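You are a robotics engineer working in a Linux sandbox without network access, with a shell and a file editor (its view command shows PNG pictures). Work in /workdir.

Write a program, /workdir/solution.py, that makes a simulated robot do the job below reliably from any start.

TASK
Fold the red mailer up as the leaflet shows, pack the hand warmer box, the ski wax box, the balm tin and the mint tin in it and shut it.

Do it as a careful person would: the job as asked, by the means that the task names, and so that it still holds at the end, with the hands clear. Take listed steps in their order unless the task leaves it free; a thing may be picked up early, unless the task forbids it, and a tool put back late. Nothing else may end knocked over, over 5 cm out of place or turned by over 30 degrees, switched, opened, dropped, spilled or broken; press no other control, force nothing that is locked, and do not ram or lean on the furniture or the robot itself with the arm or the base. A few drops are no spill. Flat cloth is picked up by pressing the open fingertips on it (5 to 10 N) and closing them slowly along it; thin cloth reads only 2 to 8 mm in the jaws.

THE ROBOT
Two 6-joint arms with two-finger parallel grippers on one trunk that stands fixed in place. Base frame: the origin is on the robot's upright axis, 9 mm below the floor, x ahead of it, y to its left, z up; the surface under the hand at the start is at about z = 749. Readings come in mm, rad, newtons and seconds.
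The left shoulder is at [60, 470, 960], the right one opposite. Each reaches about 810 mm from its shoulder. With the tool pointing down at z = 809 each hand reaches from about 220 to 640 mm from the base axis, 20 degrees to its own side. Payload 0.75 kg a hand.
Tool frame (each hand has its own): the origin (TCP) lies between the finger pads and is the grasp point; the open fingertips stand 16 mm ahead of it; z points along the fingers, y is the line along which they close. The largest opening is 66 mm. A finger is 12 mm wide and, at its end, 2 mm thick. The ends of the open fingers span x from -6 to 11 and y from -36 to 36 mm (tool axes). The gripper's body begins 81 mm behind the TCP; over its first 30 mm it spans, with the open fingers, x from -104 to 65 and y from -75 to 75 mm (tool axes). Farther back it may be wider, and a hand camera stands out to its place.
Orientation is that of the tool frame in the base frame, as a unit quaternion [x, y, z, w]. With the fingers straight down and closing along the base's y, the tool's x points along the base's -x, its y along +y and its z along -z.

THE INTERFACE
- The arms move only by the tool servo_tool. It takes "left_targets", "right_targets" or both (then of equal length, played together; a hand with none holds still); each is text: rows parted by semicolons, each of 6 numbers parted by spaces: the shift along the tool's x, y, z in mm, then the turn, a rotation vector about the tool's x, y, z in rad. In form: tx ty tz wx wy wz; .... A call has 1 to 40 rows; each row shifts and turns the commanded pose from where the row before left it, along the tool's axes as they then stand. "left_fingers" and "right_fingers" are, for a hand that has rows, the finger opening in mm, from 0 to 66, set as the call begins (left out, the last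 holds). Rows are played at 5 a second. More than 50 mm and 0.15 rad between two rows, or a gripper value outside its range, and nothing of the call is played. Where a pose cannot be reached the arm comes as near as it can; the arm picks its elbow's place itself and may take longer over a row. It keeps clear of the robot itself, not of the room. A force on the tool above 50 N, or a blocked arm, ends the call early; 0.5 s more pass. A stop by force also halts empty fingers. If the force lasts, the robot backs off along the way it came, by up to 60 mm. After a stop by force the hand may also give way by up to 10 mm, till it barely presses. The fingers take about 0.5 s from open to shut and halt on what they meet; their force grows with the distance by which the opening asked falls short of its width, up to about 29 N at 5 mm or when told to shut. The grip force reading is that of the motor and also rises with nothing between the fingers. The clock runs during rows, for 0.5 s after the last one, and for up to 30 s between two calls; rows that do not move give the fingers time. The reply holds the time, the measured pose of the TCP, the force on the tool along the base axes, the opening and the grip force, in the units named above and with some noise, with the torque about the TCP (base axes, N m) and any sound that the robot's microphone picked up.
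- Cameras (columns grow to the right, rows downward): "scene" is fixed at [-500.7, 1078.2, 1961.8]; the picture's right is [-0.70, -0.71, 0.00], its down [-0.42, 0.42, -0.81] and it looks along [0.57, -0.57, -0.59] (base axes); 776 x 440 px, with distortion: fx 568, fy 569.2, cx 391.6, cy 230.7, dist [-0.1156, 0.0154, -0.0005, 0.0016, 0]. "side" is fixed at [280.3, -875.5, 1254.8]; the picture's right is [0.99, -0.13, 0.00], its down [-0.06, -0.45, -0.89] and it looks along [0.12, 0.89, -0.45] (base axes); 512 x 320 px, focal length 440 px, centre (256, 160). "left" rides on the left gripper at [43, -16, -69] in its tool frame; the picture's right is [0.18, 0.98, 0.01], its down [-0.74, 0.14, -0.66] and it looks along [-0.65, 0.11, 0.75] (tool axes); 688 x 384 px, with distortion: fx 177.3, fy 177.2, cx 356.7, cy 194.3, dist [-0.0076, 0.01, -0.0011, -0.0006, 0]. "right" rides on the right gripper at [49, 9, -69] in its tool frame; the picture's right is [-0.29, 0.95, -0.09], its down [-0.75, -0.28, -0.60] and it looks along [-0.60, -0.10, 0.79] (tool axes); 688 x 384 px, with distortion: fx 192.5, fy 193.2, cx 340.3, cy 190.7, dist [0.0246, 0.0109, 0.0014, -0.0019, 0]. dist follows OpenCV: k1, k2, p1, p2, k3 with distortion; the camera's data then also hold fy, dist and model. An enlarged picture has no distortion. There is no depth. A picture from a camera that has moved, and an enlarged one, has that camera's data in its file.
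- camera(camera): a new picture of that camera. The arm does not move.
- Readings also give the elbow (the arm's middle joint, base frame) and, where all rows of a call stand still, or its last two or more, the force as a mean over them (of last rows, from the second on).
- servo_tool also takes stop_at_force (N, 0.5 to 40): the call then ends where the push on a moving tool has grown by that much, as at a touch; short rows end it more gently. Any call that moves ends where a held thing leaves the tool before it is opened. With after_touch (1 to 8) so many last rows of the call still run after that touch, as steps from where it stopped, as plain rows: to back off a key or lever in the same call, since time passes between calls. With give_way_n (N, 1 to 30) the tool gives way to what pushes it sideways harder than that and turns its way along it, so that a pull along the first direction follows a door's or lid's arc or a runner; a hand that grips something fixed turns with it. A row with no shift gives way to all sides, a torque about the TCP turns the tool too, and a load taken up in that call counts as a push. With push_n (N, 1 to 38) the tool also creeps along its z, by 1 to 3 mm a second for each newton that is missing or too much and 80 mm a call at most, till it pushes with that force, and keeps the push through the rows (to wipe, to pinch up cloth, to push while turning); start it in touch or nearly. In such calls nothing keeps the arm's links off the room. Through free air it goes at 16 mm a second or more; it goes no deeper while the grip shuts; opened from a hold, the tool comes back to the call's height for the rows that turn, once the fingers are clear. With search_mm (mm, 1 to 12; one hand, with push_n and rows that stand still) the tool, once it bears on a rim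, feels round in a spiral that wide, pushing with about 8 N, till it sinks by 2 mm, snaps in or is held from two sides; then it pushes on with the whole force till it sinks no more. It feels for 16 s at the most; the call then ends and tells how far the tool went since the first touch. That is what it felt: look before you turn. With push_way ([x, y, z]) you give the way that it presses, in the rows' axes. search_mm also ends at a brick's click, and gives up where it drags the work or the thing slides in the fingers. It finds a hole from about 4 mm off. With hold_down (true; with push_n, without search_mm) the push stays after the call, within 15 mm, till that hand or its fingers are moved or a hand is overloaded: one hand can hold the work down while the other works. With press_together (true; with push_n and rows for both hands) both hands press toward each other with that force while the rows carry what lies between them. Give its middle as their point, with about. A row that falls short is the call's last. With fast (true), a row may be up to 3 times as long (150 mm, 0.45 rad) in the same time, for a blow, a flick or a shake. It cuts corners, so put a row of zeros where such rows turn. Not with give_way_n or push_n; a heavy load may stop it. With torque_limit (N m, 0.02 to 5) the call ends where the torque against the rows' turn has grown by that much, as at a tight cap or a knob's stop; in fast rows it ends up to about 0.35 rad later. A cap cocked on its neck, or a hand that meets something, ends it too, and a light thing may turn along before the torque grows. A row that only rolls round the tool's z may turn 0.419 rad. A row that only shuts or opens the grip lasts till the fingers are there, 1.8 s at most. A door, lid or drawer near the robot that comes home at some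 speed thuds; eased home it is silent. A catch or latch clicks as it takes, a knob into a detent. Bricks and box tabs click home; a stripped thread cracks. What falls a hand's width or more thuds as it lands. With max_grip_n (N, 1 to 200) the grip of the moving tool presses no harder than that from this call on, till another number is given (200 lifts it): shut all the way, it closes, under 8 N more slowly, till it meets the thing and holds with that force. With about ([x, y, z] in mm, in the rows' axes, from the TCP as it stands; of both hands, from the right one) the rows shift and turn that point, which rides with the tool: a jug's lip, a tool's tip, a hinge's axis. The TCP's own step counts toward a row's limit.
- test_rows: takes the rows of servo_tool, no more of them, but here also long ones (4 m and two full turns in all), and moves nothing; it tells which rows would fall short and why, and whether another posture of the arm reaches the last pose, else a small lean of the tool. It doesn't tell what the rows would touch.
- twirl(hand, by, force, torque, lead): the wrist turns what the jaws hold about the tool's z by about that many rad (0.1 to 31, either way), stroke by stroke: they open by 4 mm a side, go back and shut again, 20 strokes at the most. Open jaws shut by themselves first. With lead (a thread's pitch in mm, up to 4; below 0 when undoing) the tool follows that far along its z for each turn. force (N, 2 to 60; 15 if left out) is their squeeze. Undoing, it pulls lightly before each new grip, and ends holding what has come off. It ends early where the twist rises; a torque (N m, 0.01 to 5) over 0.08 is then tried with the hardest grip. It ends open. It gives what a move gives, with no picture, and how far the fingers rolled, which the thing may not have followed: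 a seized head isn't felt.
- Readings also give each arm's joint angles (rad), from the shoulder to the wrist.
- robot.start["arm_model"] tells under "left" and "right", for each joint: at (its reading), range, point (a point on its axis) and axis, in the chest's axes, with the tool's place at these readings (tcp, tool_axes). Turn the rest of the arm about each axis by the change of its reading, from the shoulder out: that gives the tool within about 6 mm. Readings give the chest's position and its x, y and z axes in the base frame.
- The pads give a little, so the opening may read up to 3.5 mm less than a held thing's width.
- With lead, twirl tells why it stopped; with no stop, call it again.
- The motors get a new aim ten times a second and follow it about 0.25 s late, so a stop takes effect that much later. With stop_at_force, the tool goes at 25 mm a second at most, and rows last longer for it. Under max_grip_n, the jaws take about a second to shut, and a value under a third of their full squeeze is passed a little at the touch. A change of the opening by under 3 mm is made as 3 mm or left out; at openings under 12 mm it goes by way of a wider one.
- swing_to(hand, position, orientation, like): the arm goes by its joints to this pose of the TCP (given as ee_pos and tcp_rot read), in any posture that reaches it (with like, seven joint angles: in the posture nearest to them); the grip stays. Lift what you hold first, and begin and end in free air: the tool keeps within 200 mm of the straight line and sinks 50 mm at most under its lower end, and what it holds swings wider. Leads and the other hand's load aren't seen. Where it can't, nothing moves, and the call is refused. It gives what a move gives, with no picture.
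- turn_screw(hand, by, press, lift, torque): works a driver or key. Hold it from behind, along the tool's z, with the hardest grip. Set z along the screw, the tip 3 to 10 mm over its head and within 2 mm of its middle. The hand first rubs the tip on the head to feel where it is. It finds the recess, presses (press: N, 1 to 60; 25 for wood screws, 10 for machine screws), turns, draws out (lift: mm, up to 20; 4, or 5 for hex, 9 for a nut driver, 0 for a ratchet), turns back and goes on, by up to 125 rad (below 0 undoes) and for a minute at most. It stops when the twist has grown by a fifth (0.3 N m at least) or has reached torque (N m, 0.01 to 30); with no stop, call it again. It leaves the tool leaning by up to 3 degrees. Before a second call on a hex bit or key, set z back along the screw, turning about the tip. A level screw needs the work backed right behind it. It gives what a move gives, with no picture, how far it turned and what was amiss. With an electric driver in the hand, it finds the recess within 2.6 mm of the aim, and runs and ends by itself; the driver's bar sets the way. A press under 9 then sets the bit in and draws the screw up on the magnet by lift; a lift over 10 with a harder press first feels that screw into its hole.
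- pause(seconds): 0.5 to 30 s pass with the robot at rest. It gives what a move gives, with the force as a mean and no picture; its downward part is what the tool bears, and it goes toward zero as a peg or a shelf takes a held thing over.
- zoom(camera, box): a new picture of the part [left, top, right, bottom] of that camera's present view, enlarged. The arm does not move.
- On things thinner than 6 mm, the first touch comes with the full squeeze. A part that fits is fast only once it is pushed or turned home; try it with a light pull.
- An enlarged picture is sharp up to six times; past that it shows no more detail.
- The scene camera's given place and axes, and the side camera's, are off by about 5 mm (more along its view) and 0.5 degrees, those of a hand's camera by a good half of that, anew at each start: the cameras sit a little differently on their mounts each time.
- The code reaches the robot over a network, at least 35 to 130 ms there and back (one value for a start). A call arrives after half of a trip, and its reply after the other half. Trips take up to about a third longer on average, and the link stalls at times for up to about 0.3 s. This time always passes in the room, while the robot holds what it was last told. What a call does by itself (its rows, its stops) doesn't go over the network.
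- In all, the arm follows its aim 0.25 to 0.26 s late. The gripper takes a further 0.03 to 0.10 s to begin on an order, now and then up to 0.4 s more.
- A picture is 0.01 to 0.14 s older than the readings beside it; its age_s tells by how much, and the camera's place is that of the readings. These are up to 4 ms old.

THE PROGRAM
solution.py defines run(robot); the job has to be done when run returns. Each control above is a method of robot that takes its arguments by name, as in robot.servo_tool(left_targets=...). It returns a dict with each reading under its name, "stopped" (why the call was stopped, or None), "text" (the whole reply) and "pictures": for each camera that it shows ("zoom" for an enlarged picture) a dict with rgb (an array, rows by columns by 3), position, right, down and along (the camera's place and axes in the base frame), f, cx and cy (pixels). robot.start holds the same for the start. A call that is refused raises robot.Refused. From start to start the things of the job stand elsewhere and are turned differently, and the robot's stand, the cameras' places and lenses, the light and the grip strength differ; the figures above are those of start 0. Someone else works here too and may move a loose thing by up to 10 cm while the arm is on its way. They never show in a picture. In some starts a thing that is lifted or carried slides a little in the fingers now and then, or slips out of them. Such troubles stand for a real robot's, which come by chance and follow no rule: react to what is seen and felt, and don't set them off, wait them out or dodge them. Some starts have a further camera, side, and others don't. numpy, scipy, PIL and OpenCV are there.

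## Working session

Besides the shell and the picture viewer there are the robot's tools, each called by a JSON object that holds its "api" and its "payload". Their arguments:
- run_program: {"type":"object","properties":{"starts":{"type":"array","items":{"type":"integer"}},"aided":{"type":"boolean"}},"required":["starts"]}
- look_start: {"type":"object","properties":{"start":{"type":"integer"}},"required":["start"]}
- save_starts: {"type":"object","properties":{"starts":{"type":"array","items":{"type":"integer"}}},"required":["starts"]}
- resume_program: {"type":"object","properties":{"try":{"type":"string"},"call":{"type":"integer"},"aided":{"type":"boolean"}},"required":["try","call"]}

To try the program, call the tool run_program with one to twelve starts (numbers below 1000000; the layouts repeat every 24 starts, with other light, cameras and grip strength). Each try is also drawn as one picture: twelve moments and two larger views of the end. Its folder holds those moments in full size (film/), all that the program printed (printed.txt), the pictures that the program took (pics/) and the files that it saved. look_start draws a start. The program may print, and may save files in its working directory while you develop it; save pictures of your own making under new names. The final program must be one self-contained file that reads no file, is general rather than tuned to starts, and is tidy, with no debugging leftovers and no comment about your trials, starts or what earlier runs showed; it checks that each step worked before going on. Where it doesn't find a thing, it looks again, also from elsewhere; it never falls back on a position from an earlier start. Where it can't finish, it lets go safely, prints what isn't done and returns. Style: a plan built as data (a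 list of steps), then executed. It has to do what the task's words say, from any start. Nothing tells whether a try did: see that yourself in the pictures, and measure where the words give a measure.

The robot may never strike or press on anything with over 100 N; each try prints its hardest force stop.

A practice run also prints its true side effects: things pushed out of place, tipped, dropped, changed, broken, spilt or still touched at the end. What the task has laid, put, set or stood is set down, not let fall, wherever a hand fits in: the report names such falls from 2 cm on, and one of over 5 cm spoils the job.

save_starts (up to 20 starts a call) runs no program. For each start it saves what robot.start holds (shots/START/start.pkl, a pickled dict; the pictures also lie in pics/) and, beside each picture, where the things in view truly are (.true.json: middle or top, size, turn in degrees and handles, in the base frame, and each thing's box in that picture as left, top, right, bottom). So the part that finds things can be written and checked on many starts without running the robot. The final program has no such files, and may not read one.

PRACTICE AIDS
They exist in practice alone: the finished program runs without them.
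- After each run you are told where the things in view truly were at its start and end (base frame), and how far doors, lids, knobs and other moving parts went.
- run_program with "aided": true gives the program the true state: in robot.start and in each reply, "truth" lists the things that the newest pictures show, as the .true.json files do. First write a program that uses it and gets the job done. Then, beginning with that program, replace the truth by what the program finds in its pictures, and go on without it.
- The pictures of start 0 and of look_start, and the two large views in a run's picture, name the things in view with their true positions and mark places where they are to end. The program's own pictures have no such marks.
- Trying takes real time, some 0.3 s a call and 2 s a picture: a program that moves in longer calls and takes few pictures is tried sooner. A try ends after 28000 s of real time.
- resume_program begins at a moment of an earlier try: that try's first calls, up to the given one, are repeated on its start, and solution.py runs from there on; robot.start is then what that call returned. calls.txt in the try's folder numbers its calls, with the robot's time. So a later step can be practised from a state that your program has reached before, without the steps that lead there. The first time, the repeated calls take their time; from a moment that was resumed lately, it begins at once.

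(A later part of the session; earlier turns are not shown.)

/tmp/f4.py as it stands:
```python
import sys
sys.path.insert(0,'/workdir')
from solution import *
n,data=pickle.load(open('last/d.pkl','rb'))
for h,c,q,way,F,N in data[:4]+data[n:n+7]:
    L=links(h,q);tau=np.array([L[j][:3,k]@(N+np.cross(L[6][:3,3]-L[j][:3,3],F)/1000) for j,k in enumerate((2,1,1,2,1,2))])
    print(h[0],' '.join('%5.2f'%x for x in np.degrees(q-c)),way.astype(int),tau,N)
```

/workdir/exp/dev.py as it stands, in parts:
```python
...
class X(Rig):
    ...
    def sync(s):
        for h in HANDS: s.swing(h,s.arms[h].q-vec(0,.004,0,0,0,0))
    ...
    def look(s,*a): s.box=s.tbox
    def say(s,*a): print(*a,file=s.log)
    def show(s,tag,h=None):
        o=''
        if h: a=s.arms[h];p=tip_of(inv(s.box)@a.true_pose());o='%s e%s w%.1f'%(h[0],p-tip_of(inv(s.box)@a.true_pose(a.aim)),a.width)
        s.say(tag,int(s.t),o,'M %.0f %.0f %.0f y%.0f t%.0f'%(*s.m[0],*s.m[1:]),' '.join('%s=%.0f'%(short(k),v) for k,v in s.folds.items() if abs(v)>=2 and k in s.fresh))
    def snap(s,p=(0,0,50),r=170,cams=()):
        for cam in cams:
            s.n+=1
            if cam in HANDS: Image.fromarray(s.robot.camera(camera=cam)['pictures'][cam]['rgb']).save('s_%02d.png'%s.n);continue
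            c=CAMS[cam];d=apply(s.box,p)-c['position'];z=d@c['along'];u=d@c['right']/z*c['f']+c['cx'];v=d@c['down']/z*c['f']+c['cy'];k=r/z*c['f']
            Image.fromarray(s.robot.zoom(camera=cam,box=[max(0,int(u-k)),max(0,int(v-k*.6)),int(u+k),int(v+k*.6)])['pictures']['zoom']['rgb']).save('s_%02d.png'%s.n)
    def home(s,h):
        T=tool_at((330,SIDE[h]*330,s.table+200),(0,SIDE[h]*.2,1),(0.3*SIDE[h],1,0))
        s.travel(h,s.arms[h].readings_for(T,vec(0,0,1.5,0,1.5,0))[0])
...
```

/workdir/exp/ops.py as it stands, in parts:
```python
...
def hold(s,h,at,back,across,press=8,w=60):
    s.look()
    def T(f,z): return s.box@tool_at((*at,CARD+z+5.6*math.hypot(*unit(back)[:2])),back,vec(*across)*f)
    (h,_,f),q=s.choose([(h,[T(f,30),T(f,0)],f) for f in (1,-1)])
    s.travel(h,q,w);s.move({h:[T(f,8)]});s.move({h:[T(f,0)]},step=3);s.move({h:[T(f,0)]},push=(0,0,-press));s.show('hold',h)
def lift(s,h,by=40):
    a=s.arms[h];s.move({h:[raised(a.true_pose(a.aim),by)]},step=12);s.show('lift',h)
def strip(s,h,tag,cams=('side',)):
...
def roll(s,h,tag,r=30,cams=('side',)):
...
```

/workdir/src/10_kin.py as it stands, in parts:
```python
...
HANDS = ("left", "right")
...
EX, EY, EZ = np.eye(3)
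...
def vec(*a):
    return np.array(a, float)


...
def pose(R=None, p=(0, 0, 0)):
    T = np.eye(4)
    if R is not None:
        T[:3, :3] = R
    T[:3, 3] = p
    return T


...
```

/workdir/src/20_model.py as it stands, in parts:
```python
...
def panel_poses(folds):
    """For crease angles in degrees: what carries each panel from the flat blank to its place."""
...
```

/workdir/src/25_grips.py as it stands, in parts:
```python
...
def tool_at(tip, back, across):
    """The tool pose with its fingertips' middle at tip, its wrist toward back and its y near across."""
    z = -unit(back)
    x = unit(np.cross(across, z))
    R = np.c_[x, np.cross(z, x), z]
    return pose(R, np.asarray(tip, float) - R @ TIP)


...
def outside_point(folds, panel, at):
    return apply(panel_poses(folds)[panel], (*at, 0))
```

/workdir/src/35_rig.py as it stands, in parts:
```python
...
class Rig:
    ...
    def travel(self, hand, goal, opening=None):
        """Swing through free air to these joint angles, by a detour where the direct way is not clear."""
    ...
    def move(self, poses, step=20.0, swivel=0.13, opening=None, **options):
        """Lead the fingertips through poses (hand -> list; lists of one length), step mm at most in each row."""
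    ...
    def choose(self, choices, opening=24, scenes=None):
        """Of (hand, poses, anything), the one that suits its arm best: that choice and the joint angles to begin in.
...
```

```bash
cd /workdir && cat exp/dev.py exp/ops.py exp/f3.py exp/f4.py; cat mk.sh v.sh
```

```text
import pickle,traceback
from PIL import Image
np.set_printoptions(precision=1,suppress=True,linewidth=200)
NAMES={'front wall':'front','back wall':'back','lid':'lid','tuck flap':'tuck'}
for a,b in (('left','-'),('right','+')):
    for c,d in (('outer wall','outer'),('wall top','top'),('inner wall','inner'),('front ear','front ear'),('back ear','back ear'),('lid wing','wing')): NAMES[a+' '+c]=d+b
CAL={'left':([-0.87,0.12,-0.31,1.06,-0.9,-.39],[-.27,1.4,-.18,.24]),'right':([.28,.08,-.18,-.37,-.37,-.84],[-.26,-.77,-.83,-.63])}
CAMS={'scene': {'position': [157.3, 726.9, 1506.8], 'right': [-0.9119, -0.4105, 0.0], 'down': [-0.2776, 0.6168, -0.7365], 'along': [0.3023, -0.6716, -0.6764], 'f': 508.4, 'cx': 386.0, 'cy': 214.2}, 'side': {'position': [-41.3, 1223.5, 1169.7], 'right': [-0.9194, -0.3933, 0.0], 'down': [-0.0932, 0.2179, -0.9715], 'along': [0.3821, -0.8932, -0.237], 'f': 439.6, 'cx': 256.0, 'cy': 160.0}}
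def short(k): return k.replace('front ear','fe').replace('back ear','be').replace('outer','o').replace('inner','i').replace('top','t').replace('wing','w').replace('front','F').replace('back','B')
class X(Rig):
    def __init__(s,robot,folds={}):
        Rig.__init__(s,robot);s.folds.update(folds);s.table=733.6;s.log=open('log.txt','w',buffering=1);s.take(robot.start);s.n=0
        for h in HANDS:
            dq,b=CAL[h];a=s.arms[h];a.zero=np.radians(dq);a.zero[0]+=np.radians(b[3])
            a.shift=np.array(b[:3])+(turn(EZ,b[3])-np.eye(3))@(shoulder(h)-vec(357,6,733))
    def sync(s):
        for h in HANDS: s.swing(h,s.arms[h].q-vec(0,.004,0,0,0,0))
    def take(s,r):
        Rig.take(s,r);s.t=r.get('time_s',0);s.fresh=set();s.last=r;s.items=getattr(s,'items',{})
        for t in r.get('truth',[]):
            if t['name']=='red mailer': s.tbox=pose(turn(EZ,t['yaw']),(*t['centre'][:2],733.6));s.m=(t['centre'],t['yaw'],t['tilt'])
            elif 'now' in t: s.folds[NAMES[t['name'][11:]]]=t['now'];s.fresh.add(NAMES[t['name'][11:]])
            else: s.items[t['name']]=t
        for t in r.get('truth',[]):
            n=NAMES.get(t['name'][11:],'');w=n.split()[0] if 'ear' in n else None
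            if w and w not in s.fresh and s.m[2]<1:
                c=apply(inv(s.tbox),t['centre']);a=23.3*math.sin(math.radians(t['now']))
                s.folds[w]=math.degrees(math.atan2(c[2]-1.4,abs(c[1])-51.5)-math.atan2(a,28));s.fresh.add(w)
        if s.box is None: s.box=s.tbox
        ex=[l for l in r['text'].split('\n') if not l.startswith(('left_','right_','time_s','chest','left joints','right joints','stops so'))]
        if ex: s.say('TEXT',str(ex)[:300])
    def look(s,*a): s.box=s.tbox
    def say(s,*a): print(*a,file=s.log)
    def show(s,tag,h=None):
        o=''
        if h: a=s.arms[h];p=tip_of(inv(s.box)@a.true_pose());o='%s e%s w%.1f'%(h[0],p-tip_of(inv(s.box)@a.true_pose(a.aim)),a.width)
        s.say(tag,int(s.t),o,'M %.0f %.0f %.0f y%.0f t%.0f'%(*s.m[0],*s.m[1:]),' '.join('%s=%.0f'%(short(k),v) for k,v in s.folds.items() if abs(v)>=2 and k in s.fresh))
    def snap(s,p=(0,0,50),r=170,cams=()):
        for cam in cams:
            s.n+=1
            if cam in HANDS: Image.fromarray(s.robot.camera(camera=cam)['pictures'][cam]['rgb']).save('s_%02d.png'%s.n);continue
            c=CAMS[cam];d=apply(s.box,p)-c['position'];z=d@c['along'];u=d@c['right']/z*c['f']+c['cx'];v=d@c['down']/z*c['f']+c['cy'];k=r/z*c['f']
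            Image.fromarray(s.robot.zoom(camera=cam,box=[max(0,int(u-k)),max(0,int(v-k*.6)),int(u+k),int(v+k*.6)])['pictures']['zoom']['rgb']).save('s_%02d.png'%s.n)
    def home(s,h):
        T=tool_at((330,SIDE[h]*330,s.table+200),(0,SIDE[h]*.2,1),(0.3*SIDE[h],1,0))
        s.travel(h,s.arms[h].readings_for(T,vec(0,0,1.5,0,1.5,0))[0])
def run(robot):
    s=X(robot)
    try: main(s)
    except Exception as e: s.say(traceback.format_exc()[-700:],[np.degrees(a.q) for a in s.arms.values()]);print('EXC',e)
def crank(s,hands,hinge,d,Lp,top=42,press=12):
    d=vec(*d,0);hinge=vec(*hinge,0);w=min(66,Lp+10);s.look()
    def T(face,a,h,w):
        t=math.radians(a);back=d*math.sin(t)+EZ*math.cos(t);across=d*math.cos(t)-EZ*math.sin(t)
        return s.box@tool_at(hinge+d*3+EZ*(CARD+h+2*max(0,math.sin(t)))-across*w/2,back,across*face)
    (h,_,face),q=s.choose([(h,[T(f,-2.2,25,w),T(f,-2.2,0,w),T(f,top,0,w)],f) for h in hands for f in (1,-1)])
    P=(0,0,-press)
    s.travel(h,q,w);s.move({h:[T(face,-2.2,8,w)]});s.move({h:[T(face,-2.2,0,w)]},step=3)
    s.move({h:[T(face,-2.2,0,w)]},push=P)
    s.move({h:[T(face,-2.2,0,w)]*3},push=P,opening=0,max_grip_n=9);s.show('shut',h)
    w=s.arms[h].width
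    s.move({h:[T(face,a,0,w) for a in np.linspace(5,top,7)]},push=P);s.show('top',h)
    s.move({h:[T(face,top,0,w)]*3},opening=66)
    s.move({h:[T(face,top,10,w),T(face,20,45,w)]});s.show('up',h)
def stages(folds,keys,step=8):
    out=[{**folds,**keys[0]}]
    for k in keys[1:]:
        a=out[-1];n=max(1,math.ceil(max(abs(v-a[c]) for c,v in k.items())/step))
        out+=[{**a,**{c:a[c]+(v-a[c])*(i+1)/n for c,v in k.items()}} for i in range(n)]
    return out
def pinch(s,hands,panel,at,toward,keys,back,low=None,faces=(1,-1),to=None,out=40,w=24,then=None):
    "keys: list of fold dicts; back: folds at release; low: (at, angle) for a low approach"
    s.look();F=stages(s.folds,keys);G=stages(F[-1],[{},back]);A=s.box;B=A if to is None else to
    def way(face):
        T=pinch_pose(s.folds,panel,at,toward,face)
        if low: U=pinch_pose(F[0],panel,at,toward,face);T=pose(p=tip_of(pinch_pose(s.folds,panel,low,toward,face))-tip_of(U))@U
        P=[A@backed(T,out),A@T]+[blend(A,B,i/(len(F)-1))@pinch_pose(f,panel,at,toward,face) for i,f in enumerate(F)]+[B@pinch_pose(f,panel,at,toward,face) for f in G]
        return P+[backed(P[-1],out)]
    (h,P,face),q=s.choose([(h,way(f),f) for h in hands for f in faces],6,None if to is not None else [s.card_points(f,[panel]) for f in [s.folds]*2+F+G+G[-1:]]);s.say(panel,h,face,np.degrees(q),round(s.merit,2))
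    s.travel(h,q,w);s.move({h:P[1:2]},step=8);s.show('at',h)
    s.move({h:P[2:3]*3},opening=0,max_grip_n=200);s.show('shut',h)
    s.move({h:P[3:2+len(F)]});s.show('fold',h);s.snap()
    if then: then()
    s.move({h:P[2+len(F):-1]});s.grip(h,w);s.move({h:P[-1:]},step=12);s.show('free',h)
def place(x,y,yaw): return pose(turn(EZ,yaw),(x,y,733.6))
def hold(s,h,at,back,across,press=8,w=60):
    s.look()
    def T(f,z): return s.box@tool_at((*at,CARD+z+5.6*math.hypot(*unit(back)[:2])),back,vec(*across)*f)
    (h,_,f),q=s.choose([(h,[T(f,30),T(f,0)],f) for f in (1,-1)])
    s.travel(h,q,w);s.move({h:[T(f,8)]});s.move({h:[T(f,0)]},step=3);s.move({h:[T(f,0)]},push=(0,0,-press));s.show('hold',h)
def lift(s,h,by=40):
    a=s.arms[h];s.move({h:[raised(a.true_pose(a.aim),by)]},step=12);s.show('lift',h)
def strip(s,h,tag,cams=('side',)):
    s.look();sg=1 if tag=='+' else -1;O,Tp,I='outer'+tag,'top'+tag,'inner'+tag
    def P(p,a,skew=0):
        a=math.radians(a);return s.box@tool_at((sg*p[0],0,p[1]),(sg*math.cos(a),-skew,math.sin(a)),(-math.sin(a),0,sg*math.cos(a)))
    def on(o,r=57): return (93.3+r*math.cos(math.radians(o)),1.4+r*math.sin(math.radians(o)))
    A=[P((226,30),42),P((222,12),42),P((198,12),42),P((175,40),42),P(on(35),42)]
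    B=[P(on(o),a,k) for o,a,k in ((50,52,0),(68,68,0),(85,85,.25))]
    C=[P(on(o,r),a,.25) for o,a,r in ((70,92,58),(50,100,59),(30,108,60),(10,112,60))]
    D=[P(on(o,60),a,.25) for o,a in ((30,105),(45,98))]
    _,q=s.choose([(h,A+B+C+D)]);s.say(np.degrees(q))
    s.travel(h,q,22);s.move({h:A[1:]},step=8);s.move({h:A[-1:]});s.show('in',h);s.snap(cams=cams)
    s.grip(h,0);s.show('shut',h);s.move({h:B});s.show('outer',h);s.move({h:C});s.show('top',h);s.snap(cams=cams)
    s.move({h:D});s.grip(h,24);s.move({h:[backed(D[-1],75)]});s.show('free',h)
def roll(s,h,tag,r=30,cams=('side',)):
    s.look();sg=1 if tag=='+' else -1;O,Tp,I='outer'+tag,'top'+tag,'inner'+tag
    def P(o,t,i):
        f={O:o,Tp:t,I:i};B=outside_point(f,I,(sg*(158.1+r),-8));lam=math.radians(min(56,180-o-(t+i)/2))
        c=vec(sg*math.cos(lam),0,-math.sin(lam));n=panel_poses(f)[O][:3,2];w=(outside_point(f,O,(sg*120,0))-B)@n/(c@n);w=55 if w<0 or w>55 or o<80 else w
        return s.box@tool_at(B+c*w/2,(sg*math.sin(lam),-np.interp(o+t+i,(200,260),(0,.42)),math.cos(lam)),-sg*c),w
    F=[P(*a) for a in ((22,49,10),(35,49,10),(48,52,10),(60,55,10),(72,59,11),(82,62,12))]
    G=[P(88,75,15)]+[P(90,90,i) for i in (18,34,48,60,70,79,90)];s.say([int(w) for T,w in F+G])
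    _,q=s.choose([(h,[backed(F[0][0],15)]+[T for T,w in F+G])]);s.say(np.degrees(q))
    s.travel(h,q,F[-1][1]);s.move({h:[T for T,w in F]},step=10,loose=True);s.show('up',h);s.snap(cams=cams)
    for k,(T,w) in enumerate(G[:-1]):
        s.move({h:[T]},opening=w,step=8,loose=True,max_grip_n=15);s.show('r%d'%k,h)
        if k in (2,5): s.snap(cams=cams)
    T=G[-1][0];s.move({h:[T]*4},opening=0,max_grip_n=25,loose=True);s.show('click',h);s.snap(cams=cams);s.say(s.arms[OTHER[h]].force)
    s.grip(h,30);s.show('open',h);s.move({h:[backed(T,60)]});s.show('free',h);s.snap(cams=cams)
def ears(s,h,tag):
    sg=1 if tag=='+' else -1
    E='back ear'+tag
    pinch(s,[h],E,(sg*117,87),90-sg*45,[{E:5},{E:30,'back':88},{E:130}],{E:85,'back':85})
    E='front ear'+tag
    pinch(s,[h],E,(sg*122,-85),-90+sg*3,[{E:5},{E:30,'front':72},{E:130}],{E:85,'front':80})
def presser(s,h,wall,x,r=46):
    sy=1 if wall=='back' else -1;st={}
    def P(b,face,dz=0): return s.box@tool_at(outside_point({wall:b},wall,(x,sy*(51.5+r)))+(0,0,dz+5.6*math.sin(math.radians(165-b))),(0,sy*.27,1),face*EX)
    def on():
        s.look();b=s.folds[wall]
        (_,_,st['f']),q=s.choose([(h,[P(b,f,25),P(152,f)],f) for f in (sy,)]);s.say(P(b,sy)[:3,0])
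        s.travel(h,q,30);s.move({h:[P(b+1,sy)]},step=6);s.show('on',h)
    def down():
        for b,F in ((138,0),(143,0),(148,0),(151,0),(151,4),(151,8)):
            s.move({h:[P(b,sy)]},step=3,push=(0,0,-F));s.show('p%d %d'%(b,F),h)
        s.move({h:[P(b,sy) for b in (140,130,120,110,100)]},step=8);s.show('up',h)
        s.move({h:[pose(p=s.box[:3,:3]@vec(0,sy*70,25))@P(100,sy)]},step=10);s.show('off',h)
    return on,down
def main(s):
    s.folds.update({'front':78,'back':61,'inner+':10.8});L,R=HANDS;s.sync()
    hold(s,R,(130,0),(.4,0,1),(0,1,0),w=50)
    ears(s,L,'-');lift(s,R)
    hold(s,L,(-130,0),(-.4,0,1),(0,1,0),w=50)
    strip(s,R,'+',cams=());lift(s,L)
    earpress(s,L,'-')
    roll(s,R,'+',cams=('right',))
    lift(s,L)
def main(s):
    L,R=HANDS;s.sync()
    E='back ear+';on,down=presser(s,L,'back',-45)
    pinch(s,[R],E,(117,87),45,[{E:10,'back':58},{E:0,'back':80},{'back':130}],{'back':130},low=(117,87),to=place(355,10,-90),then=on,w=14)
    s.home(R);down();s.home(L)
    on,down=presser(s,L,'front',-45)
    pinch(s,[R],'front',(62,-88),-90,[{'front':82},{'front':130}],{'front':128},then=on,w=14)
    s.home(R);down();s.home(L);s.show('end')
#!/bin/bash
cd /workdir; for f in src/*.py "$@"; do cat $f; printf '\n\n'; done > solution.py; python3 -m py_compile solution.py
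cd /workdir; ./l.sh; cat last/log.txt | cut -c1-260; python3 tools/mont.py ${1:-3} ${2:-512} last/s_*.png
```

View /workdir/start0/pics/000_scene.png

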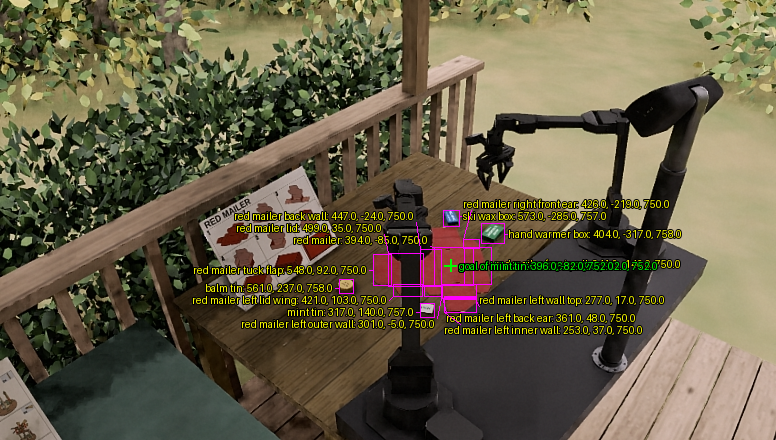

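```bash
cd /workdir && cat tools/chk.py tools/fake.py tools/mont.py l.sh; ls runs; ls pics; cat last/log.txt | cut -c1-220; cat shots/14/pics/000_scene.true.json | head -c 3000
```

```text
import sys,glob
for f in sorted(glob.glob('/workdir/src/*.py')): exec(compile(open(f).read(),f,'exec'))
np.set_printoptions(precision=1,suppress=True,linewidth=200)
def canon(cx=350,cy=0,yaw=-90,z=740): return pose(turn(EZ,yaw),(cx,cy,z))
def check(h,M,path,skip=(),near=14):
    "path: (T in mailer frame, w, folds)"
    o=dict(table=1e9,card=(1e9,''),reach=1e9,lim=(1e9,0),plat=1e9,q4=1e9);qs=[]
    for k,(T,w,f) in enumerate(path):
        H=hand_hulls(w);o['table']=min(o['table'],apply(T,np.vstack([H[0][4:],H[1][4:]]+H[2:]))[:,2].min())
        P=panel_poses(f)
        for n in PANELS:
            if n in skip: continue
            g=hand_gap(T,w,apply(P[n],CARD_POINTS[n])).min()-1.4
            o['card']=min(o['card'],(round(g,1),n+'@%d'%k))
        q,sp=joints_for(h,M@T,qs[-1] if qs else None);qs.append(q);o['reach']=min(o['reach'],sp)
        B=apply(M@T,np.vstack(H));o['plat']=min(o['plat'],np.maximum(B[:,0]-178,B[:,2]-845).min())
    qs=np.degrees(qs);qs[:,5]-=360*round((qs[:,5].max()+qs[:,5].min())/720)
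    return 'tab %.0f card %s %s reach %.0f plat %.0f q1<%.0f q3 %.0f..%.0f q4 %.0f..%.0f q5 %.0f..%.0f'%(o['table'],*o['card'],o['reach'],o['plat'],qs[:,1].max(),*[g(qs[:,j]) for j in (3,4,5) for g in (min,max)])
def draw(f,hands,eye=(300,-500,400),size=(420,340),sc=.9,at=(30,20,70)):
    z=-unit(eye);x=unit(np.cross(z,EZ));y=np.cross(z,x);R=np.array([x,y,z])
    im=np.full((size[1],size[0],3),235,np.uint8);zb=np.full(im.shape[:2],1e9);P=panel_poses(f);polys=[]
    for n in PANELS: o=PANELS[n][3];polys.append((apply(P[n],np.c_[o,np.full(len(o),1.4)]),(60,60,230),1))
    for T,w in hands:
        for (hull,way),pts in zip(HAND,hand_hulls(w)):
            for s in hull.simplices: polys.append((apply(T,pts[s]),(150,130,120),0))
    V,U=np.mgrid[:size[1],:size[0]]
    for p,c,e in polys:
        n=unit(np.cross(p[1]-p[0],p[2]-p[0])+1e-9);q=(p-at)@R.T*sc+(size[0]/2,size[1]/2,0);m=np.zeros(zb.shape,np.uint8);ip=np.round(q[:,:2]).astype(np.int32)
        cv2.fillConvexPoly(m,ip,1)
        if e: cv2.polylines(m,[ip],True,2)
        nn=R@n;d=np.clip(q[0,2]-((U-q[0,0])*nn[0]+(V-q[0,1])*nn[1])/(nn[2]+1e-9),q[:,2].min(),q[:,2].max());k=(m>0)&(d<zb);zb[k]=d[k];im[k]=np.array(c)*(.45+.55*abs(n@unit((.3,-.5,.8))));im[k&(m==2)]=0
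    return im
def sheet(ims,cols=4):
    ims=list(ims)+[ims[0]*0]*(-len(ims)%cols);cv2.imwrite('/tmp/m.png',np.vstack([np.hstack(ims[i:i+cols]) for i in range(0,len(ims),cols)]))
def lerp(base,keys,n=6):
    out=[];cur={**base,**keys[0]};out.append(cur)
    for k in keys[1:]:
        out+=[{**cur,**{a:cur.get(a,0)+(b-cur.get(a,0))*u for a,b in k.items()}} for u in np.linspace(0,1,n+1)[1:]];cur=out[-1]
    return out
"""Kinematic stand-in for the robot: catches planning errors before a real run."""
import sys,pickle,os,json
sys.path.insert(0,'/workdir');os.makedirs('/tmp/fk',exist_ok=True)
import solution as S,numpy as np
class Fake:
    class Refused(Exception): pass
    def __init__(s,box,folds={}):
        st=pickle.load(open('/workdir/shots/14/start.pkl','rb'));s.q={h:S.joints_for(h,S.tool_at((330,330*S.SIDE[h],930),(0,0,1),(0,1,0)))[0] for h in S.HANDS};s.w={h:66. for h in S.HANDS};s.t=0
        s.truth=[dict(name='red mailer',centre=[*box[:2],735],yaw=box[2],tilt=0)];s.start=s.reply()
    def reply(s):
        r=dict(stopped=None,text='time_s',time_s=s.t,truth=s.truth,pictures={k:dict(rgb=np.zeros((9,9,3),np.uint8)) for k in ('zoom','left','right')})
        for h in S.HANDS:
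            g=-S.SIDE[h];r[h+'_joint angles']=np.insert(s.q[h]*[g,1,1,g,1,g],2,0);r[h+'_gripper_width']=s.w[h];r[h+'_force']=[0,0,0]
        return r
    def swing_to(s,hand,position,orientation,like):
        s.q[hand]=S.read_joints(hand,{hand+'_joint angles':like});s.t+=2;return s.reply()
    def servo_tool(s,**k):
        for h in S.HANDS:
            if h+'_targets' in k:
                T=S.forward(h,s.q[h])
                for row in k[h+'_targets'].split(';'):
                    x=np.array(row.split(),float);T=T@S.pose(S.rot(x[3:]),x[:3]);s.q[h]=S.joints_for(h,T,s.q[h])[0];s.t+=.2
                s.w[h]=k.get(h+'_fingers',s.w[h])
        return s.reply()
    def zoom(s,**k): return s.reply()
    camera=pause=zoom
if __name__=='__main__':
    os.chdir('/tmp/fk');S.run(Fake([float(a) for a in sys.argv[1:4]]));print('ok')
import sys,cv2,numpy as np
def mont(ims,cols,out,w=None):
    if w: ims=[cv2.resize(i,(w,int(i.shape[0]*w/i.shape[1])),interpolation=cv2.INTER_AREA) for i in ims]
    H=max(i.shape[0] for i in ims);W=max(i.shape[1] for i in ims)
    M=np.zeros((H*((len(ims)+cols-1)//cols),W*cols,3),np.uint8)
    for k,i in enumerate(ims): M[k//cols*H:k//cols*H+i.shape[0],k%cols*W:k%cols*W+i.shape[1]]=i
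    cv2.imwrite(out,M)
if __name__=='__main__':
    cols,w=int(sys.argv[1]),int(sys.argv[2]);ims=[]
    for f in sys.argv[3:]:
        i=cv2.imread(f);i=cv2.resize(i,(w,int(i.shape[0]*w/i.shape[1])),interpolation=cv2.INTER_AREA)
        cv2.putText(i,f.split('/')[-1][:-4],(3,12),0,.45,(0,255,255),1);ims.append(i)
    mont(ims,cols,'/tmp/m.png')
cd /workdir; d=$(ls -d runs/* | tail -1); ln -sfn $d last; echo $d
002_start6
004_start6
005_start5
006_start5
007_start5
008_start10
008_start14
009_start14
010_start14
011_start14
012_start14
013_start14
014_start10
014_start14
014_start5
014_start6
015_start14
016_start14
017_start14
018_start14
019_start14
020_start14
021_start14
022_start14
023_start14
024_start14
025_start14
026_start14
027_start14
028_start14
029_start14
030_start14
031_start14
032_start14
033_start14
034_start14
035_start14
TEXT ['4.45 times; it has an f, cx and cy of its own']
back ear+ right 1 [  19.7   30.3  117.9 -102.7  -47.5   88.8] 0.9
at 437 r e[-0.2 -0.3 -0.7] w13.8 M 354 -24 735 y-109 t0 F=78 B=42 i+=11 be+=11
shut 438 r e[0.  1.3 0.5] w1.8 M 354 -24 736 y-108 t1 F=78 B=56 i+=11 be+=10
fold 442 r e[-1.6  0.2 -0.6] w1.8 M 355 12 735 y-90 t0 F=77 B=129 i+=11
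[ 1.   0.  -0.3]
on 447 l e[0.8 0.2 1.6] w29.4 M 355 11 735 y-90 t0 F=77 B=130 i+=11
free 451 r e[-0.3  0.3 -0.6] w13.8 M 283 -5 735 y-67 t0 F=76 B=94 lid=2 i+=11 be+=10
p138 0 456 l e[-1.1  0.7 -0.2] w29.7 M 275 -11 735 y-71 t0 F=77 B=93 lid=2 be+=10
p143 0 457 l e[-0.4  0.2 -0.7] w29.7 M 270 -15 735 y-74 t0 F=77 B=93 lid=2 be+=10
p148 0 458 l e[ 0.2 -0.  -0.3] w29.7 M 265 -18 735 y-77 t0 F=77 B=92 lid=2 be+=10
p151 0 459 l e[ 0.1 -0.1  0.4] w29.7 M 263 -20 735 y-78 t0 B=92 lid=2 be+=10
p151 4 460 l e[-1.6 -2.  -2.4] w29.7 M 260 -21 735 y-79 t0 F=76 B=92 lid=2 be+=10
p151 8 461 l e[-1.6 -2.  -2.4] w29.7 M 259 -21 735 y-79 t0 F=78 B=92 lid=2 be+=10
up 464 l e[-0.1  0.5 -1.3] w29.7 M 256 -24 735 y-80 t0 B=82 lid=2 be+=10
Traceback (most recent call last):
  File "solution.py", line 574, in run
    try: main(s)
         ~~~~^^^
  File "solution.py", line 673, in main
    s.home(R);down();s.home(L)
              ~~~~^^
  File "solution.py", line 665, in down
    s.move({h:[pose(p=s.box[:3,:3]@vec(0,sy*70,25))@P(100,sy)]},step=10);s.show('off',h)
    ~~~~~~^^^^^^^^^^^^^^^^^^^^^^^^^^^^^^^^^^^^^^^^^^^^^^^^^^^^^^^^^^^^^^
  File "solution.py", line 497, in move
    raise Trouble("the %s arm cannot follow the move" % hand)
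<run_path>.Trouble: the left arm cannot follow the move
 [array([-45.6,  57.1,  48.4, -11.8,  86.6, 136.1]), array([ 19.5,  -7.8, 121.3,  12.2,  63.7,  -2.3])]
{"time_s": 0.0, "things": [{"name": "red mailer", "centre": [357.0, 6.0, 735.0], "size": [186.0, 103.0, 3.0], "yaw": -93.0, "tilt": 0, "foot_top_z": [733.0, 736.0], "box": [400, 215, 479, 289]}, {"name": "hand warmer box", "centre": [453.0, -316.0, 741.0], "size": [78.0, 46.0, 16.0], "yaw": -24.0, "tilt": 0, "foot_top_z": [733.0, 749.0], "box": [431, 144, 463, 167]}, {"name": "red mailer inside", "top": [361.0, 6.0, 736.0], "size": [142.0, 76.0], "yaw": -93.0}, {"name": "ski wax box", "centre": [340.0, -300.0, 742.0], "size": [77.0, 40.0, 18.0], "yaw": 87.0, "tilt": 0, "foot_top_z": [733.0, 751.0]}, {"name": "balm tin", "centre": [326.0, 293.0, 742.0], "size": [48.0, 48.0, 17.0], "yaw": -116.0, "tilt": 0, "foot_top_z": [733.0, 750.0], "box": [388, 347, 416, 376]}, {"name": "mint tin", "centre": [445.0, 304.0, 742.0], "size": [64.0, 43.0, 18.0], "yaw": -64.0, "tilt": 0, "foot_top_z": [733.0, 751.0], "box": [325, 325, 350, 361]}, {"name": "red mailer left wall top", "centre": [364.0, 161.0, 735.0], "moves": "turns", "axis": [1.0, -0.05, 0.0], "pivot": [364.0, 157.0, 735.0], "now": -0.0, "shut_open": [90.0, 0.0], "box": [387, 291, 435, 312]}, {"name": "red mailer left outer wall", "centre": [363.0, 128.0, 735.0], "moves": "turns", "axis": [1.0, -0.05, 0.0], "pivot": [361.0, 99.0, 735.0], "now": -0.0, "shut_open": [90.0, 0.0], "box": [386, 271, 448, 310]}, {"name": "red mailer left inner wall", "centre": [366.0, 192.0, 735.0], "handles": [[367.0, 213.0, 735.0]], "moves": "turns", "axis": [1.0, -0.05, 0.0], "pivot": [364.0, 164.0, 735.0], "now": -0.0, "shut_open": [90.0, 0.0], "box": [375, 294, 433, 334]}, {"name": "red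 mailer left back ear", "centre": [441.0, 115.0, 735.0], "handles": [[438.0, 132.0, 735.0]], "moves": "turns", "axis": [1.0, -0.05, 0.0], "pivot": [442.0, 92.0, 735.0], "now": 0.0, "shut_open": [90.0, 0.0], "box": [372, 260, 399, 285]}, {"name": "red mailer left front ear", "centre": [283.0, 122.0, 735.0], "handles": [[288.0, 139.0, 735.0]], "moves": "turns", "axis": [1.0, -0.05, 0.0], "pivot": [280.0, 100.0, 735.0], "now": -0.0, "shut_open": [90.0, 0.0], "box": [441, 287, 475, 313]}, {"name": "red mailer left lid wing", "centre": [521.0, 102.0, 735.0], "handles": [[533.0, 121.0, 735.0]], "moves": "turns", "axis": [1.0, -0.05, 0.0], "pivot": [519.0, 81.0, 735.0], "now": 0.0, "shut_open": [90.0, 0.0], "box": [334, 244, 375, 267]}, {"name": "red mailer back wall", "centre": [438.0, 2.0, 735.0], "moves": "turns", "axis": [-0.05, -1.0, 0.0], "pivot": [409.0, 4.0, 735.0], "now": -0.0, "shut_open": [90.0, 0.0], "box": [375, 209, 435, 270]}, {"name": "red mailer front wall", "centre": [277.0, 10.0, 735.0], "moves": "turns", "axis": [0.05, 1.0, 0.0], "pivot": [306.0, 8.0, 735.0], "now": 0.0, "shut_open": [90.0, 0.0], "box": [448, 231, 503, 298]}, {"name": "red mailer lid", "centre": [516.0, -1.0, 735.0], "moves": "turns", "axis": [-0.05, -1.0, 0.0], "pivot": [466.0, 1.0, 735.0], "now": -0.0, "shut_open": [90.0, 0.0], "box": [336, 198, 410, 258]
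```

```bash
cd /workdir
cat > exp/f5.py <<'E'
def flatten(s,h,wall,x,r=46,Fs=(0,4,8,14,20)):
    sy=1 if wall=='back' else -1;s.look();b0=s.folds[wall]
    def P(b,face,r=r):
        lean=math.radians(np.interp(b,(40,100),(50,15)))
        return s.box@tool_at(outside_point({wall:b},wall,(x,sy*(51.5+r)))+panel_poses({wall:b})[wall][:3,2]*-5.6*abs(math.sin(math.radians(b)+lean)),(0,sy*math.sin(lean),math.cos(lean)),face*EX)
    def way(f):
        A=P(b0,f,57);return [pose(p=s.box[:3,:3]@vec(0,sy*35,0))@A,A]+[P(b,f,np.interp(b,(b0,105),(57,r))) for b in np.arange(b0+8,136,8)]
    (_,W,f),q=s.choose([(h,way(f),f) for f in (-sy,)]);s.say(W[0][:3,0],np.degrees(q))
    s.travel(h,q,30);s.move({h:W[1:]},step=8);s.show('on',h)
    for b,F in [(143,0)]+[(151,F) for F in Fs]+[(160,20)]:
        s.move({h:[P(b,f)]},step=3,push=(0,0,-F));s.show('p%d %d'%(b,F),h)
    s.snap(cams=('side',))
    s.move({h:[P(b,f) for b in (140,130,120,110,100,90)]},step=8);s.show('up',h)
    s.move({h:[pose(p=s.box[:3,:3]@vec(0,sy*45,15))@P(90,f)]},step=5);s.show('off',h)
def main(s):
    L,R=HANDS;s.sync();s.folds.update({'front':78,'back':42})
    s.home(R)
    hold(s,R,(180,0),(.4,0,1),(0,1,0),w=60)
    flatten(s,L,'front',0)
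    flatten(s,L,'back',-20)
    s.home(L);lift(s,R);s.show('end')
E
./mk.sh exp/dev.py exp/ops.py exp/f5.py && python3 tools/fake.py 354 -24 -109; cat /tmp/fk/log.txt | cut -c1-150
```

```text
EXC no posture of the arm has room for this
ok
hold 10 r e[ 0.4 -0.4 -3.6] w60.0 M 354 -24 735 y-109 t0 
[ 0.8 -0.3  0.5] [-76.2  33.1  98.8  37.6  40.2  94.1]
on 15 l e[2.4 3.8 5.9] w30.0 M 354 -24 735 y-109 t0 
p143 0 16 l e[2.3 3.9 6. ] w30.0 M 354 -24 735 y-109 t0 
p151 0 16 l e[3.5 4.7 6.3] w30.0 M 354 -24 735 y-109 t0 
p151 4 17 l e[ 1.   2.  -0.5] w30.0 M 354 -24 735 y-109 t0 
p151 8 17 l e[-1.4 -0.9 -7.2] w30.0 M 354 -24 735 y-109 t0 
p151 14 18 l e[ -5.2  -5.2 -17.2] w30.0 M 354 -24 735 y-109 t0 
p151 20 18 l e[ -9.2  -9.7 -27. ] w30.0 M 354 -24 735 y-109 t0 
p160 20 19 l e[ -9.2  -9.9 -27.2] w30.0 M 354 -24 735 y-109 t0 
up 22 l e[ 7.1  4.7 23.9] w30.0 M 354 -24 735 y-109 t0 
off 24 l e[ 6.5  3.6 21.4] w30.0 M 354 -24 735 y-109 t0 
Traceback (most recent call last):
  File "/workdir/solution.py", line 574, in run
    try: main(s)
         ~~~~^^^
  File "/workdir/solution.py", line 688, in main
    flatten(s,L,'back',-20)
    ~~~~~~~^^^^^^^^^^^^^^^^
  File "/workdir/solution.py", line 676, in flatten
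    (_,W,f),q=s.choose([(h,way(f),f) for f in (-sy,)]);s.say(W[0][:3,0],np.degrees(q))
              ~~~~~~~~^^^^^^^^^^^^^^^^^^^^^^^^^^^^^^^^
  File "/workdir/solution.py", line 521, in choose
    raise Trouble("no posture of the arm has room for this")
solution.Trouble: no posture of the arm has room for this
 [array([-73.6,  30.6,  94.6,  24.4,  43.9, 108. ]), array([ 43.3,  23.3, 133. ,  65.3,  11.3, -90.1])]
```

```bash
cd /workdir && sed -i "/flatten(s,L,'back',-20)/d" exp/f5.py && ./mk.sh exp/dev.py exp/ops.py exp/f5.py
```

```text
(no output)
```

{"api": "resume_program", "payload": {"try": "026_start14", "call": 152, "aided": true}}

```text
start 14: the program ran to its end; ended at 461 s after 23 calls; force stops 0; side effects: none; picture: runs/036_start14/film.png
truly, at the start (base frame, mm): red mailer middle [357.0, 6.0, 735.0], turned -93.0 degrees; hand warmer box middle [453.0, -316.0, 741.0], turned -24.0 degrees; red mailer inside top [361.0, 6.0, 736.0], turned -93.0 degrees; ski wax box middle [340.0, -300.0, 742.0], turned 87.0 degrees; balm tin middle [326.0, 293.0, 742.0], turned -116.0 degrees; mint tin middle [445.0, 304.0, 742.0], turned -64.0 degrees; red mailer left wall top middle [364.0, 161.0, 735.0], turned to -0.0 degrees (shut 90.0, open 0.0); red mailer left outer wall middle [363.0, 128.0, 735.0], turned to -0.0 degrees (shut 90.0, open 0.0); red mailer left inner wall middle [366.0, 192.0, 735.0], turned to -0.0 degrees (shut 90.0, open 0.0); red mailer left back ear middle [441.0, 115.0, 735.0], turned to 0.0 degrees (shut 90.0, open 0.0); red mailer left front ear middle [283.0, 122.0, 735.0], turned to -0.0 degrees (shut 90.0, open 0.0); red mailer left lid wing middle [521.0, 102.0, 735.0], turned to 0.0 degrees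 (shut 90.0, open 0.0); red mailer back wall middle [438.0, 2.0, 735.0], turned to -0.0 degrees (shut 90.0, open 0.0); red mailer front wall middle [277.0, 10.0, 735.0], turned to 0.0 degrees (shut 90.0, open 0.0); red mailer lid middle [516.0, -1.0, 735.0], turned to -0.0 degrees (shut 90.0, open 0.0); red mailer right front ear middle [273.0, -103.0, 735.0], turned to -0.0 degrees (shut 90.0, open 0.0)
truly, at the end (base frame, mm): red mailer middle [358.0, -25.0, 735.0], turned -110.0 degrees; hand warmer box middle [453.0, -316.0, 741.0], turned -24.0 degrees; red mailer inside top [362.0, -26.0, 736.0], turned -110.0 degrees; ski wax box middle [340.0, -300.0, 742.0], turned 87.0 degrees; balm tin middle [326.0, 293.0, 742.0], turned -116.0 degrees; mint tin middle [445.0, 304.0, 742.0], turned -64.0 degrees; red mailer right inner wall middle [295.0, -199.0, 739.0], turned to 9.1 degrees (shut 90.0, open 0.0); red mailer right wall top middle [305.0, -170.0, 735.0], turned to -1.4 degrees (shut 90.0, open 0.0); red mailer right outer wall middle [316.0, -140.0, 735.0], turned to 0.2 degrees (shut 90.0, open 0.0); red mailer right front ear middle [267.0, -111.0, 762.0], turned to -6.6 degrees (shut 90.0, open 0.0); red mailer right back ear middle [385.0, -154.0, 756.0], turned to 11.0 degrees (shut 90.0, open 0.0); red mailer right lid wing middle [449.0, -167.0, 805.0], turned to 0.2 degrees (shut 90.0, open 0.0); red mailer front wall middle [308.0, -6.0, 763.0], turned to 86.0 degrees (shut 90.0, open 0.0); red mailer back wall middle [427.0, -50.0, 754.0], turned to 40.6 degrees (shut 90.0, open 0.0); red mailer lid middle [484.0, -70.0, 805.0], turned to 0.0 degrees (shut 90.0, open 0.0); red mailer tuck flap middle [537.0, -90.0, 854.0], turned to -0.0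 degrees (shut 90.0, open 0.0)
truly, parts that move: red mailer left wall top turns from 90 (shut) to 0 (open) degrees: -0 at the start, -0 to -0 on the way, 0 at the end; red mailer left outer wall turns from 90 (shut) to 0 (open) degrees: -0 at the start, -0 to 0.3 on the way, 0 at the end; red mailer left inner wall turns from 90 (shut) to 0 (open) degrees: -0 at the start, -0 to -0 on the way, -0 at the end; red mailer left back ear turns from 90 (shut) to 0 (open) degrees: 0 at the start, 0 to 0.8 on the way, 0.8 at the end; red mailer left front ear turns from 90 (shut) to 0 (open) degrees: -0 at the start, -19.8 to -0 on the way, -6.6 at the end; red mailer left lid wing turns from 90 (shut) to 0 (open) degrees: 0 at the start, 0 to 0 on the way, 0 at the end; red mailer back wall turns from 90 (shut) to 0 (open) degrees: -0 at the start, -0 to 41.6 on the way, 40.6 at the end; red mailer front wall turns from 90 (shut) to 0 (open) degrees: 0 at the start, 0 to 146.9 on the way, 86 at the end
```

```bash
cd /workdir && ./v.sh 1 700
```

```text
runs/036_start14
TEXT ['4.45 times; it has an f, cx and cy of its own']
hold 436 r e[-1.2 -1.7 -0. ] w59.8 M 356 -21 735 y-109 t0 F=78 B=41 t+=-4 i+=5 be+=11
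[ 0.8 -0.3  0.5] [-76.   32.7  99.6  38.2  39.7  93.6]
on 442 l e[1.7 3.3 6.4] w29.4 M 356 -22 735 y-109 t0 F=132 B=41 t+=-4 i+=4 be+=11
p143 0 444 l e[1.4 2.1 7.6] w29.7 M 356 -22 735 y-109 t0 F=138 B=41 t+=-4 i+=4 fe+=-2 be+=11 fe-=-2
p151 0 445 l e[ 2.6  4.9 11.4] w30.1 M 360 -23 735 y-110 t0 F=140 B=41 t+=-4 i+=4 fe+=-6 be+=11 fe-=-5
p151 4 446 l e[ 1.9  5.7 10.4] w30.1 M 360 -23 735 y-110 t0 F=142 B=41 t+=-4 i+=4 fe+=-8 be+=11 fe-=-8
p151 8 447 l e[2.1 6.1 9.5] w29.9 M 360 -23 735 y-110 t0 F=143 B=41 t+=-4 i+=4 fe+=-10 be+=11 fe-=-10
p151 14 448 l e[2.  7.  9.5] w29.4 M 360 -23 735 y-110 t0 F=144 B=41 t+=-4 i+=4 fe+=-13 be+=11 fe-=-13
p151 20 449 l e[1.6 7.1 8. ] w29.0 M 360 -23 735 y-110 t0 F=145 B=41 t+=-4 i+=4 fe+=-15 be+=11 fe-=-15
p160 20 451 l e[ 1.   4.8 13.2] w29.4 M 359 -23 735 y-110 t0 F=147 B=41 t+=-4 i+=4 fe+=-19 be+=11 fe-=-19
up 454 l e[ 0.2 -0.3 -0.8] w29.7 M 359 -23 735 y-110 t0 F=87 B=41 t+=-4 i+=4 fe+=-7 be+=11 fe-=-7
off 457 l e[ 0.9 -0.2 -1.2] w29.7 M 359 -23 735 y-110 t0 F=86 B=41 t+=-4 i+=4 fe+=-7 be+=11 fe-=-7
lift 461 r e[-0.4 -1.2  0.9] w59.8 M 358 -25 735 y-110 t0 F=86 B=41 i+=9 fe+=-7 be+=11
end 461  M 358 -25 735 y-110 t0 F=86 B=41 i+=9 fe+=-7 be+=11
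```

```bash
cd /workdir
cat exp/f1.py exp/f2.py; tail -3 last/calls.txt | cut -c1-200; cat runs/032_start14/log.txt | cut -c1-200;  cat runs/031_start14/log.txt | cut -c1-200
```

```text
def run(robot):
    s=X(robot);L,R=HANDS;s.sync();s.home(L)
    pinch(s,[R],'front',(45,-78),-90,[{'front':82},{'front':125}],{'front':85},to=place(345,-40,-108))
    crank(s,[R],(90,73),(-1,0),46.5)
    E='back ear+'
    pinch(s,[R],E,(117,87),45,[{E:60,'back':0},{E:30,'back':40},{E:0,'back':95}],{'back':60,E:10},low=(122,85))
    s.snap()
def run(robot):
    s=X(robot);L,R=HANDS;s.sync()
    E='back ear+'
    pinch(s,[R],E,(117,87),45,[{E:10,'back':58},{E:0,'back':80},{'back':140}],{'back':80},low=(117,87),to=place(355,-10,-90))
    crank(s,[L],(-158.1,25),(1,0),55.1)
    hold(s,L,(-135,0),(-.5,0,1),(0,1,0))
    pinch(s,[R],E,(117,87),45,[{E:5},{E:30,'back':85},{E:130}],{E:85,'back':80})
    E='front ear+'
    pinch(s,[R],E,(120,-85),-70,[{E:5},{E:30,'front':85},{E:135}],{E:85,'front':80})
    lift(s,L);s.snap()
173 457.5 s servo_tool
174 459.7 s swing_to
175 461.3 s servo_tool
[55, 55, 55, 55, 55, 53, 53, 45, 38, 31, 25, 20, 15, 9]
[ 16.1  33.2 125.3  87.8  54.4 -62.8]
up 555 r e[ 0.9 -0.6 -1. ] w53.6 M 354 -18 735 y-87 t0 o+=77 t+=67 i+=16 fe+=84 be+=82 i-=16
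r0 557 r e[1.2 0.3 1. ] w53.4 M 354 -18 735 y-87 t0 o+=82 t+=76 i+=18 fe+=86 be+=85 i-=16
TEXT ['stopped in row 3 (right hand): the held thing left the tool; the commanded pose is now the measured one']
r1 560 r e[-1.   1.2  3.3] w44.9 M 354 -17 735 y-87 t0 o+=89 t+=64 i+=45 fe+=99 be+=92 i-=16
r2 561 r e[-0.5  2.6  2.4] w36.8 M 355 -17 735 y-87 t0 o+=89 t+=64 i+=64 fe+=92 be+=91 i-=16
TEXT ['stopped in row 3 (right hand): the held thing left the tool; the commanded pose is now the measured one']
r3 565 r e[-0.3  1.8  1.8] w30.8 M 355 -17 735 y-87 t0 o+=88 t+=61 i+=79 fe+=89 be+=89 i-=16
r4 566 r e[-0.6  2.4  2.3] w24.8 M 355 -17 735 y-87 t0 o+=89 t+=57 i+=94 fe+=89 be+=89 i-=16
r5 567 r e[-2.7  1.9  3.9] w21.2 M 355 -17 735 y-87 t0 o+=89 t+=55 i+=102 fe+=89 be+=89 i-=16
r6 569 r e[-3.6  1.5  4.5] w18.6 M 355 -17 735 y-87 t0 o+=89 t+=53 i+=107 fe+=89 be+=89 i-=16
click 570 r e[-6.2  1.   5.1] w16.6 M 355 -17 735 y-87 t0 o+=89 t+=52 i+=111 fe+=89 be+=89 i-=16
[0.3 0.  3.6]
open 573 r e[-6.7  0.8  5.6] w29.9 M 355 -18 735 y-87 t0 o+=89 t+=53 i+=98 fe+=89 be+=89 i-=16
free 574 r e[-0.7 -0.9  1.5] w29.7 M 351 -19 735 y-88 t0 o+=51 t+=48 i+=62 fe+=74 be+=68 i-=16
hold 524 l e[1.7 0.7 0.2] w59.6 M 355 -16 735 y-87 t0 fe+=70 be+=68 i-=16
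[-0.6  1.4 10.1]
[ 11.9  31.8 124.5  77.5  49.3 -57.3]
in 533 r e[ 1.2 -0.2 -1.5] w22.8 M 355 -16 739 y-87 t3 o+=16 t+=4 i+=14 fe+=70 be+=68 o-=3 i-=16
shut 535 r e[-1.   0.5 -0.8] w2.5 M 355 -16 737 y-87 t1 o+=30 t+=11 i+=7 fe+=70 be+=68 i-=16
outer 537 r e[ 1.6  0.2 -0.5] w2.3 M 354 -17 736 y-88 t1 o+=82 t+=3 i+=6 fe+=87 be+=85 i-=16
top 539 r e[-2.   1.   2.2] w2.3 M 354 -18 735 y-87 t0 o+=9 t+=95 i+=9 fe+=71 be+=68 i-=16
free 544 r e[ 1.7 -0.5  0.3] w24.2 M 354 -18 735 y-87 t0 o+=34 t+=49 i+=10 fe+=70 be+=68 i-=16
[41, 44, 44, 41, 34, 27, 22, 17, 13, 9]
[ 21.3  28.  124.4  87.9  52.5 -55. ]
up 553 r e[0.6 0.6 1.2] w41.4 M 358 -6 735 y-87 t0 o+=5 t+=148 i+=10 fe+=92 be+=91 i-=16
r0 554 r e[-0.2  0.1  1.3] w34.3 M 357 -7 735 y-87 t0 o+=5 t+=147 i+=10 fe+=91 be+=90 i-=16
r1 556 r e[-2.2 -0.6 -0.7] w27.6 M 357 -8 735 y-87 t0 o+=3 t+=150 i+=10 fe+=92 be+=90 i-=16
r2 557 r e[-0.9 -1.2 -1.1] w23.7 M 357 -8 735 y-87 t0 t+=150 i+=10 fe+=91 be+=89 i-=16
r3 558 r e[-2.7  0.3  0.1] w17.2 M 357 -8 735 y-86 t0 t+=150 i+=9 fe+=91 be+=89 i-=16
r4 559 r e[-3.4  0.   1. ] w13.6 M 357 -8 735 y-86 t0 t+=149 i+=9 fe+=89 be+=88 i-=16
click 561 r e[-5.9 -0.9  3. ] w7.6 M 357 -9 735 y-86 t0 t+=148 i+=9 fe+=88 be+=87 i-=16
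[0.3 1.1 8.7]
open 563 r e[-6.1 -1.4  3.1] w30.1 M 357 -9 735 y-86 t0 t+=144 i+=8 fe+=85 be+=85 i-=16
free 564 r e[-1.6  0.1  0. ] w30.4 M 357 -9 735 y-86 t0 o+=20 t+=89 i+=2 fe+=70 be+=68 i-=16
lift 566 l e[-0.  -1.5 -1.4] w59.8 M 356 -9 735 y-86 t0 o+=20 t+=88 i+=2 fe+=70 be+=68 i-=16
```

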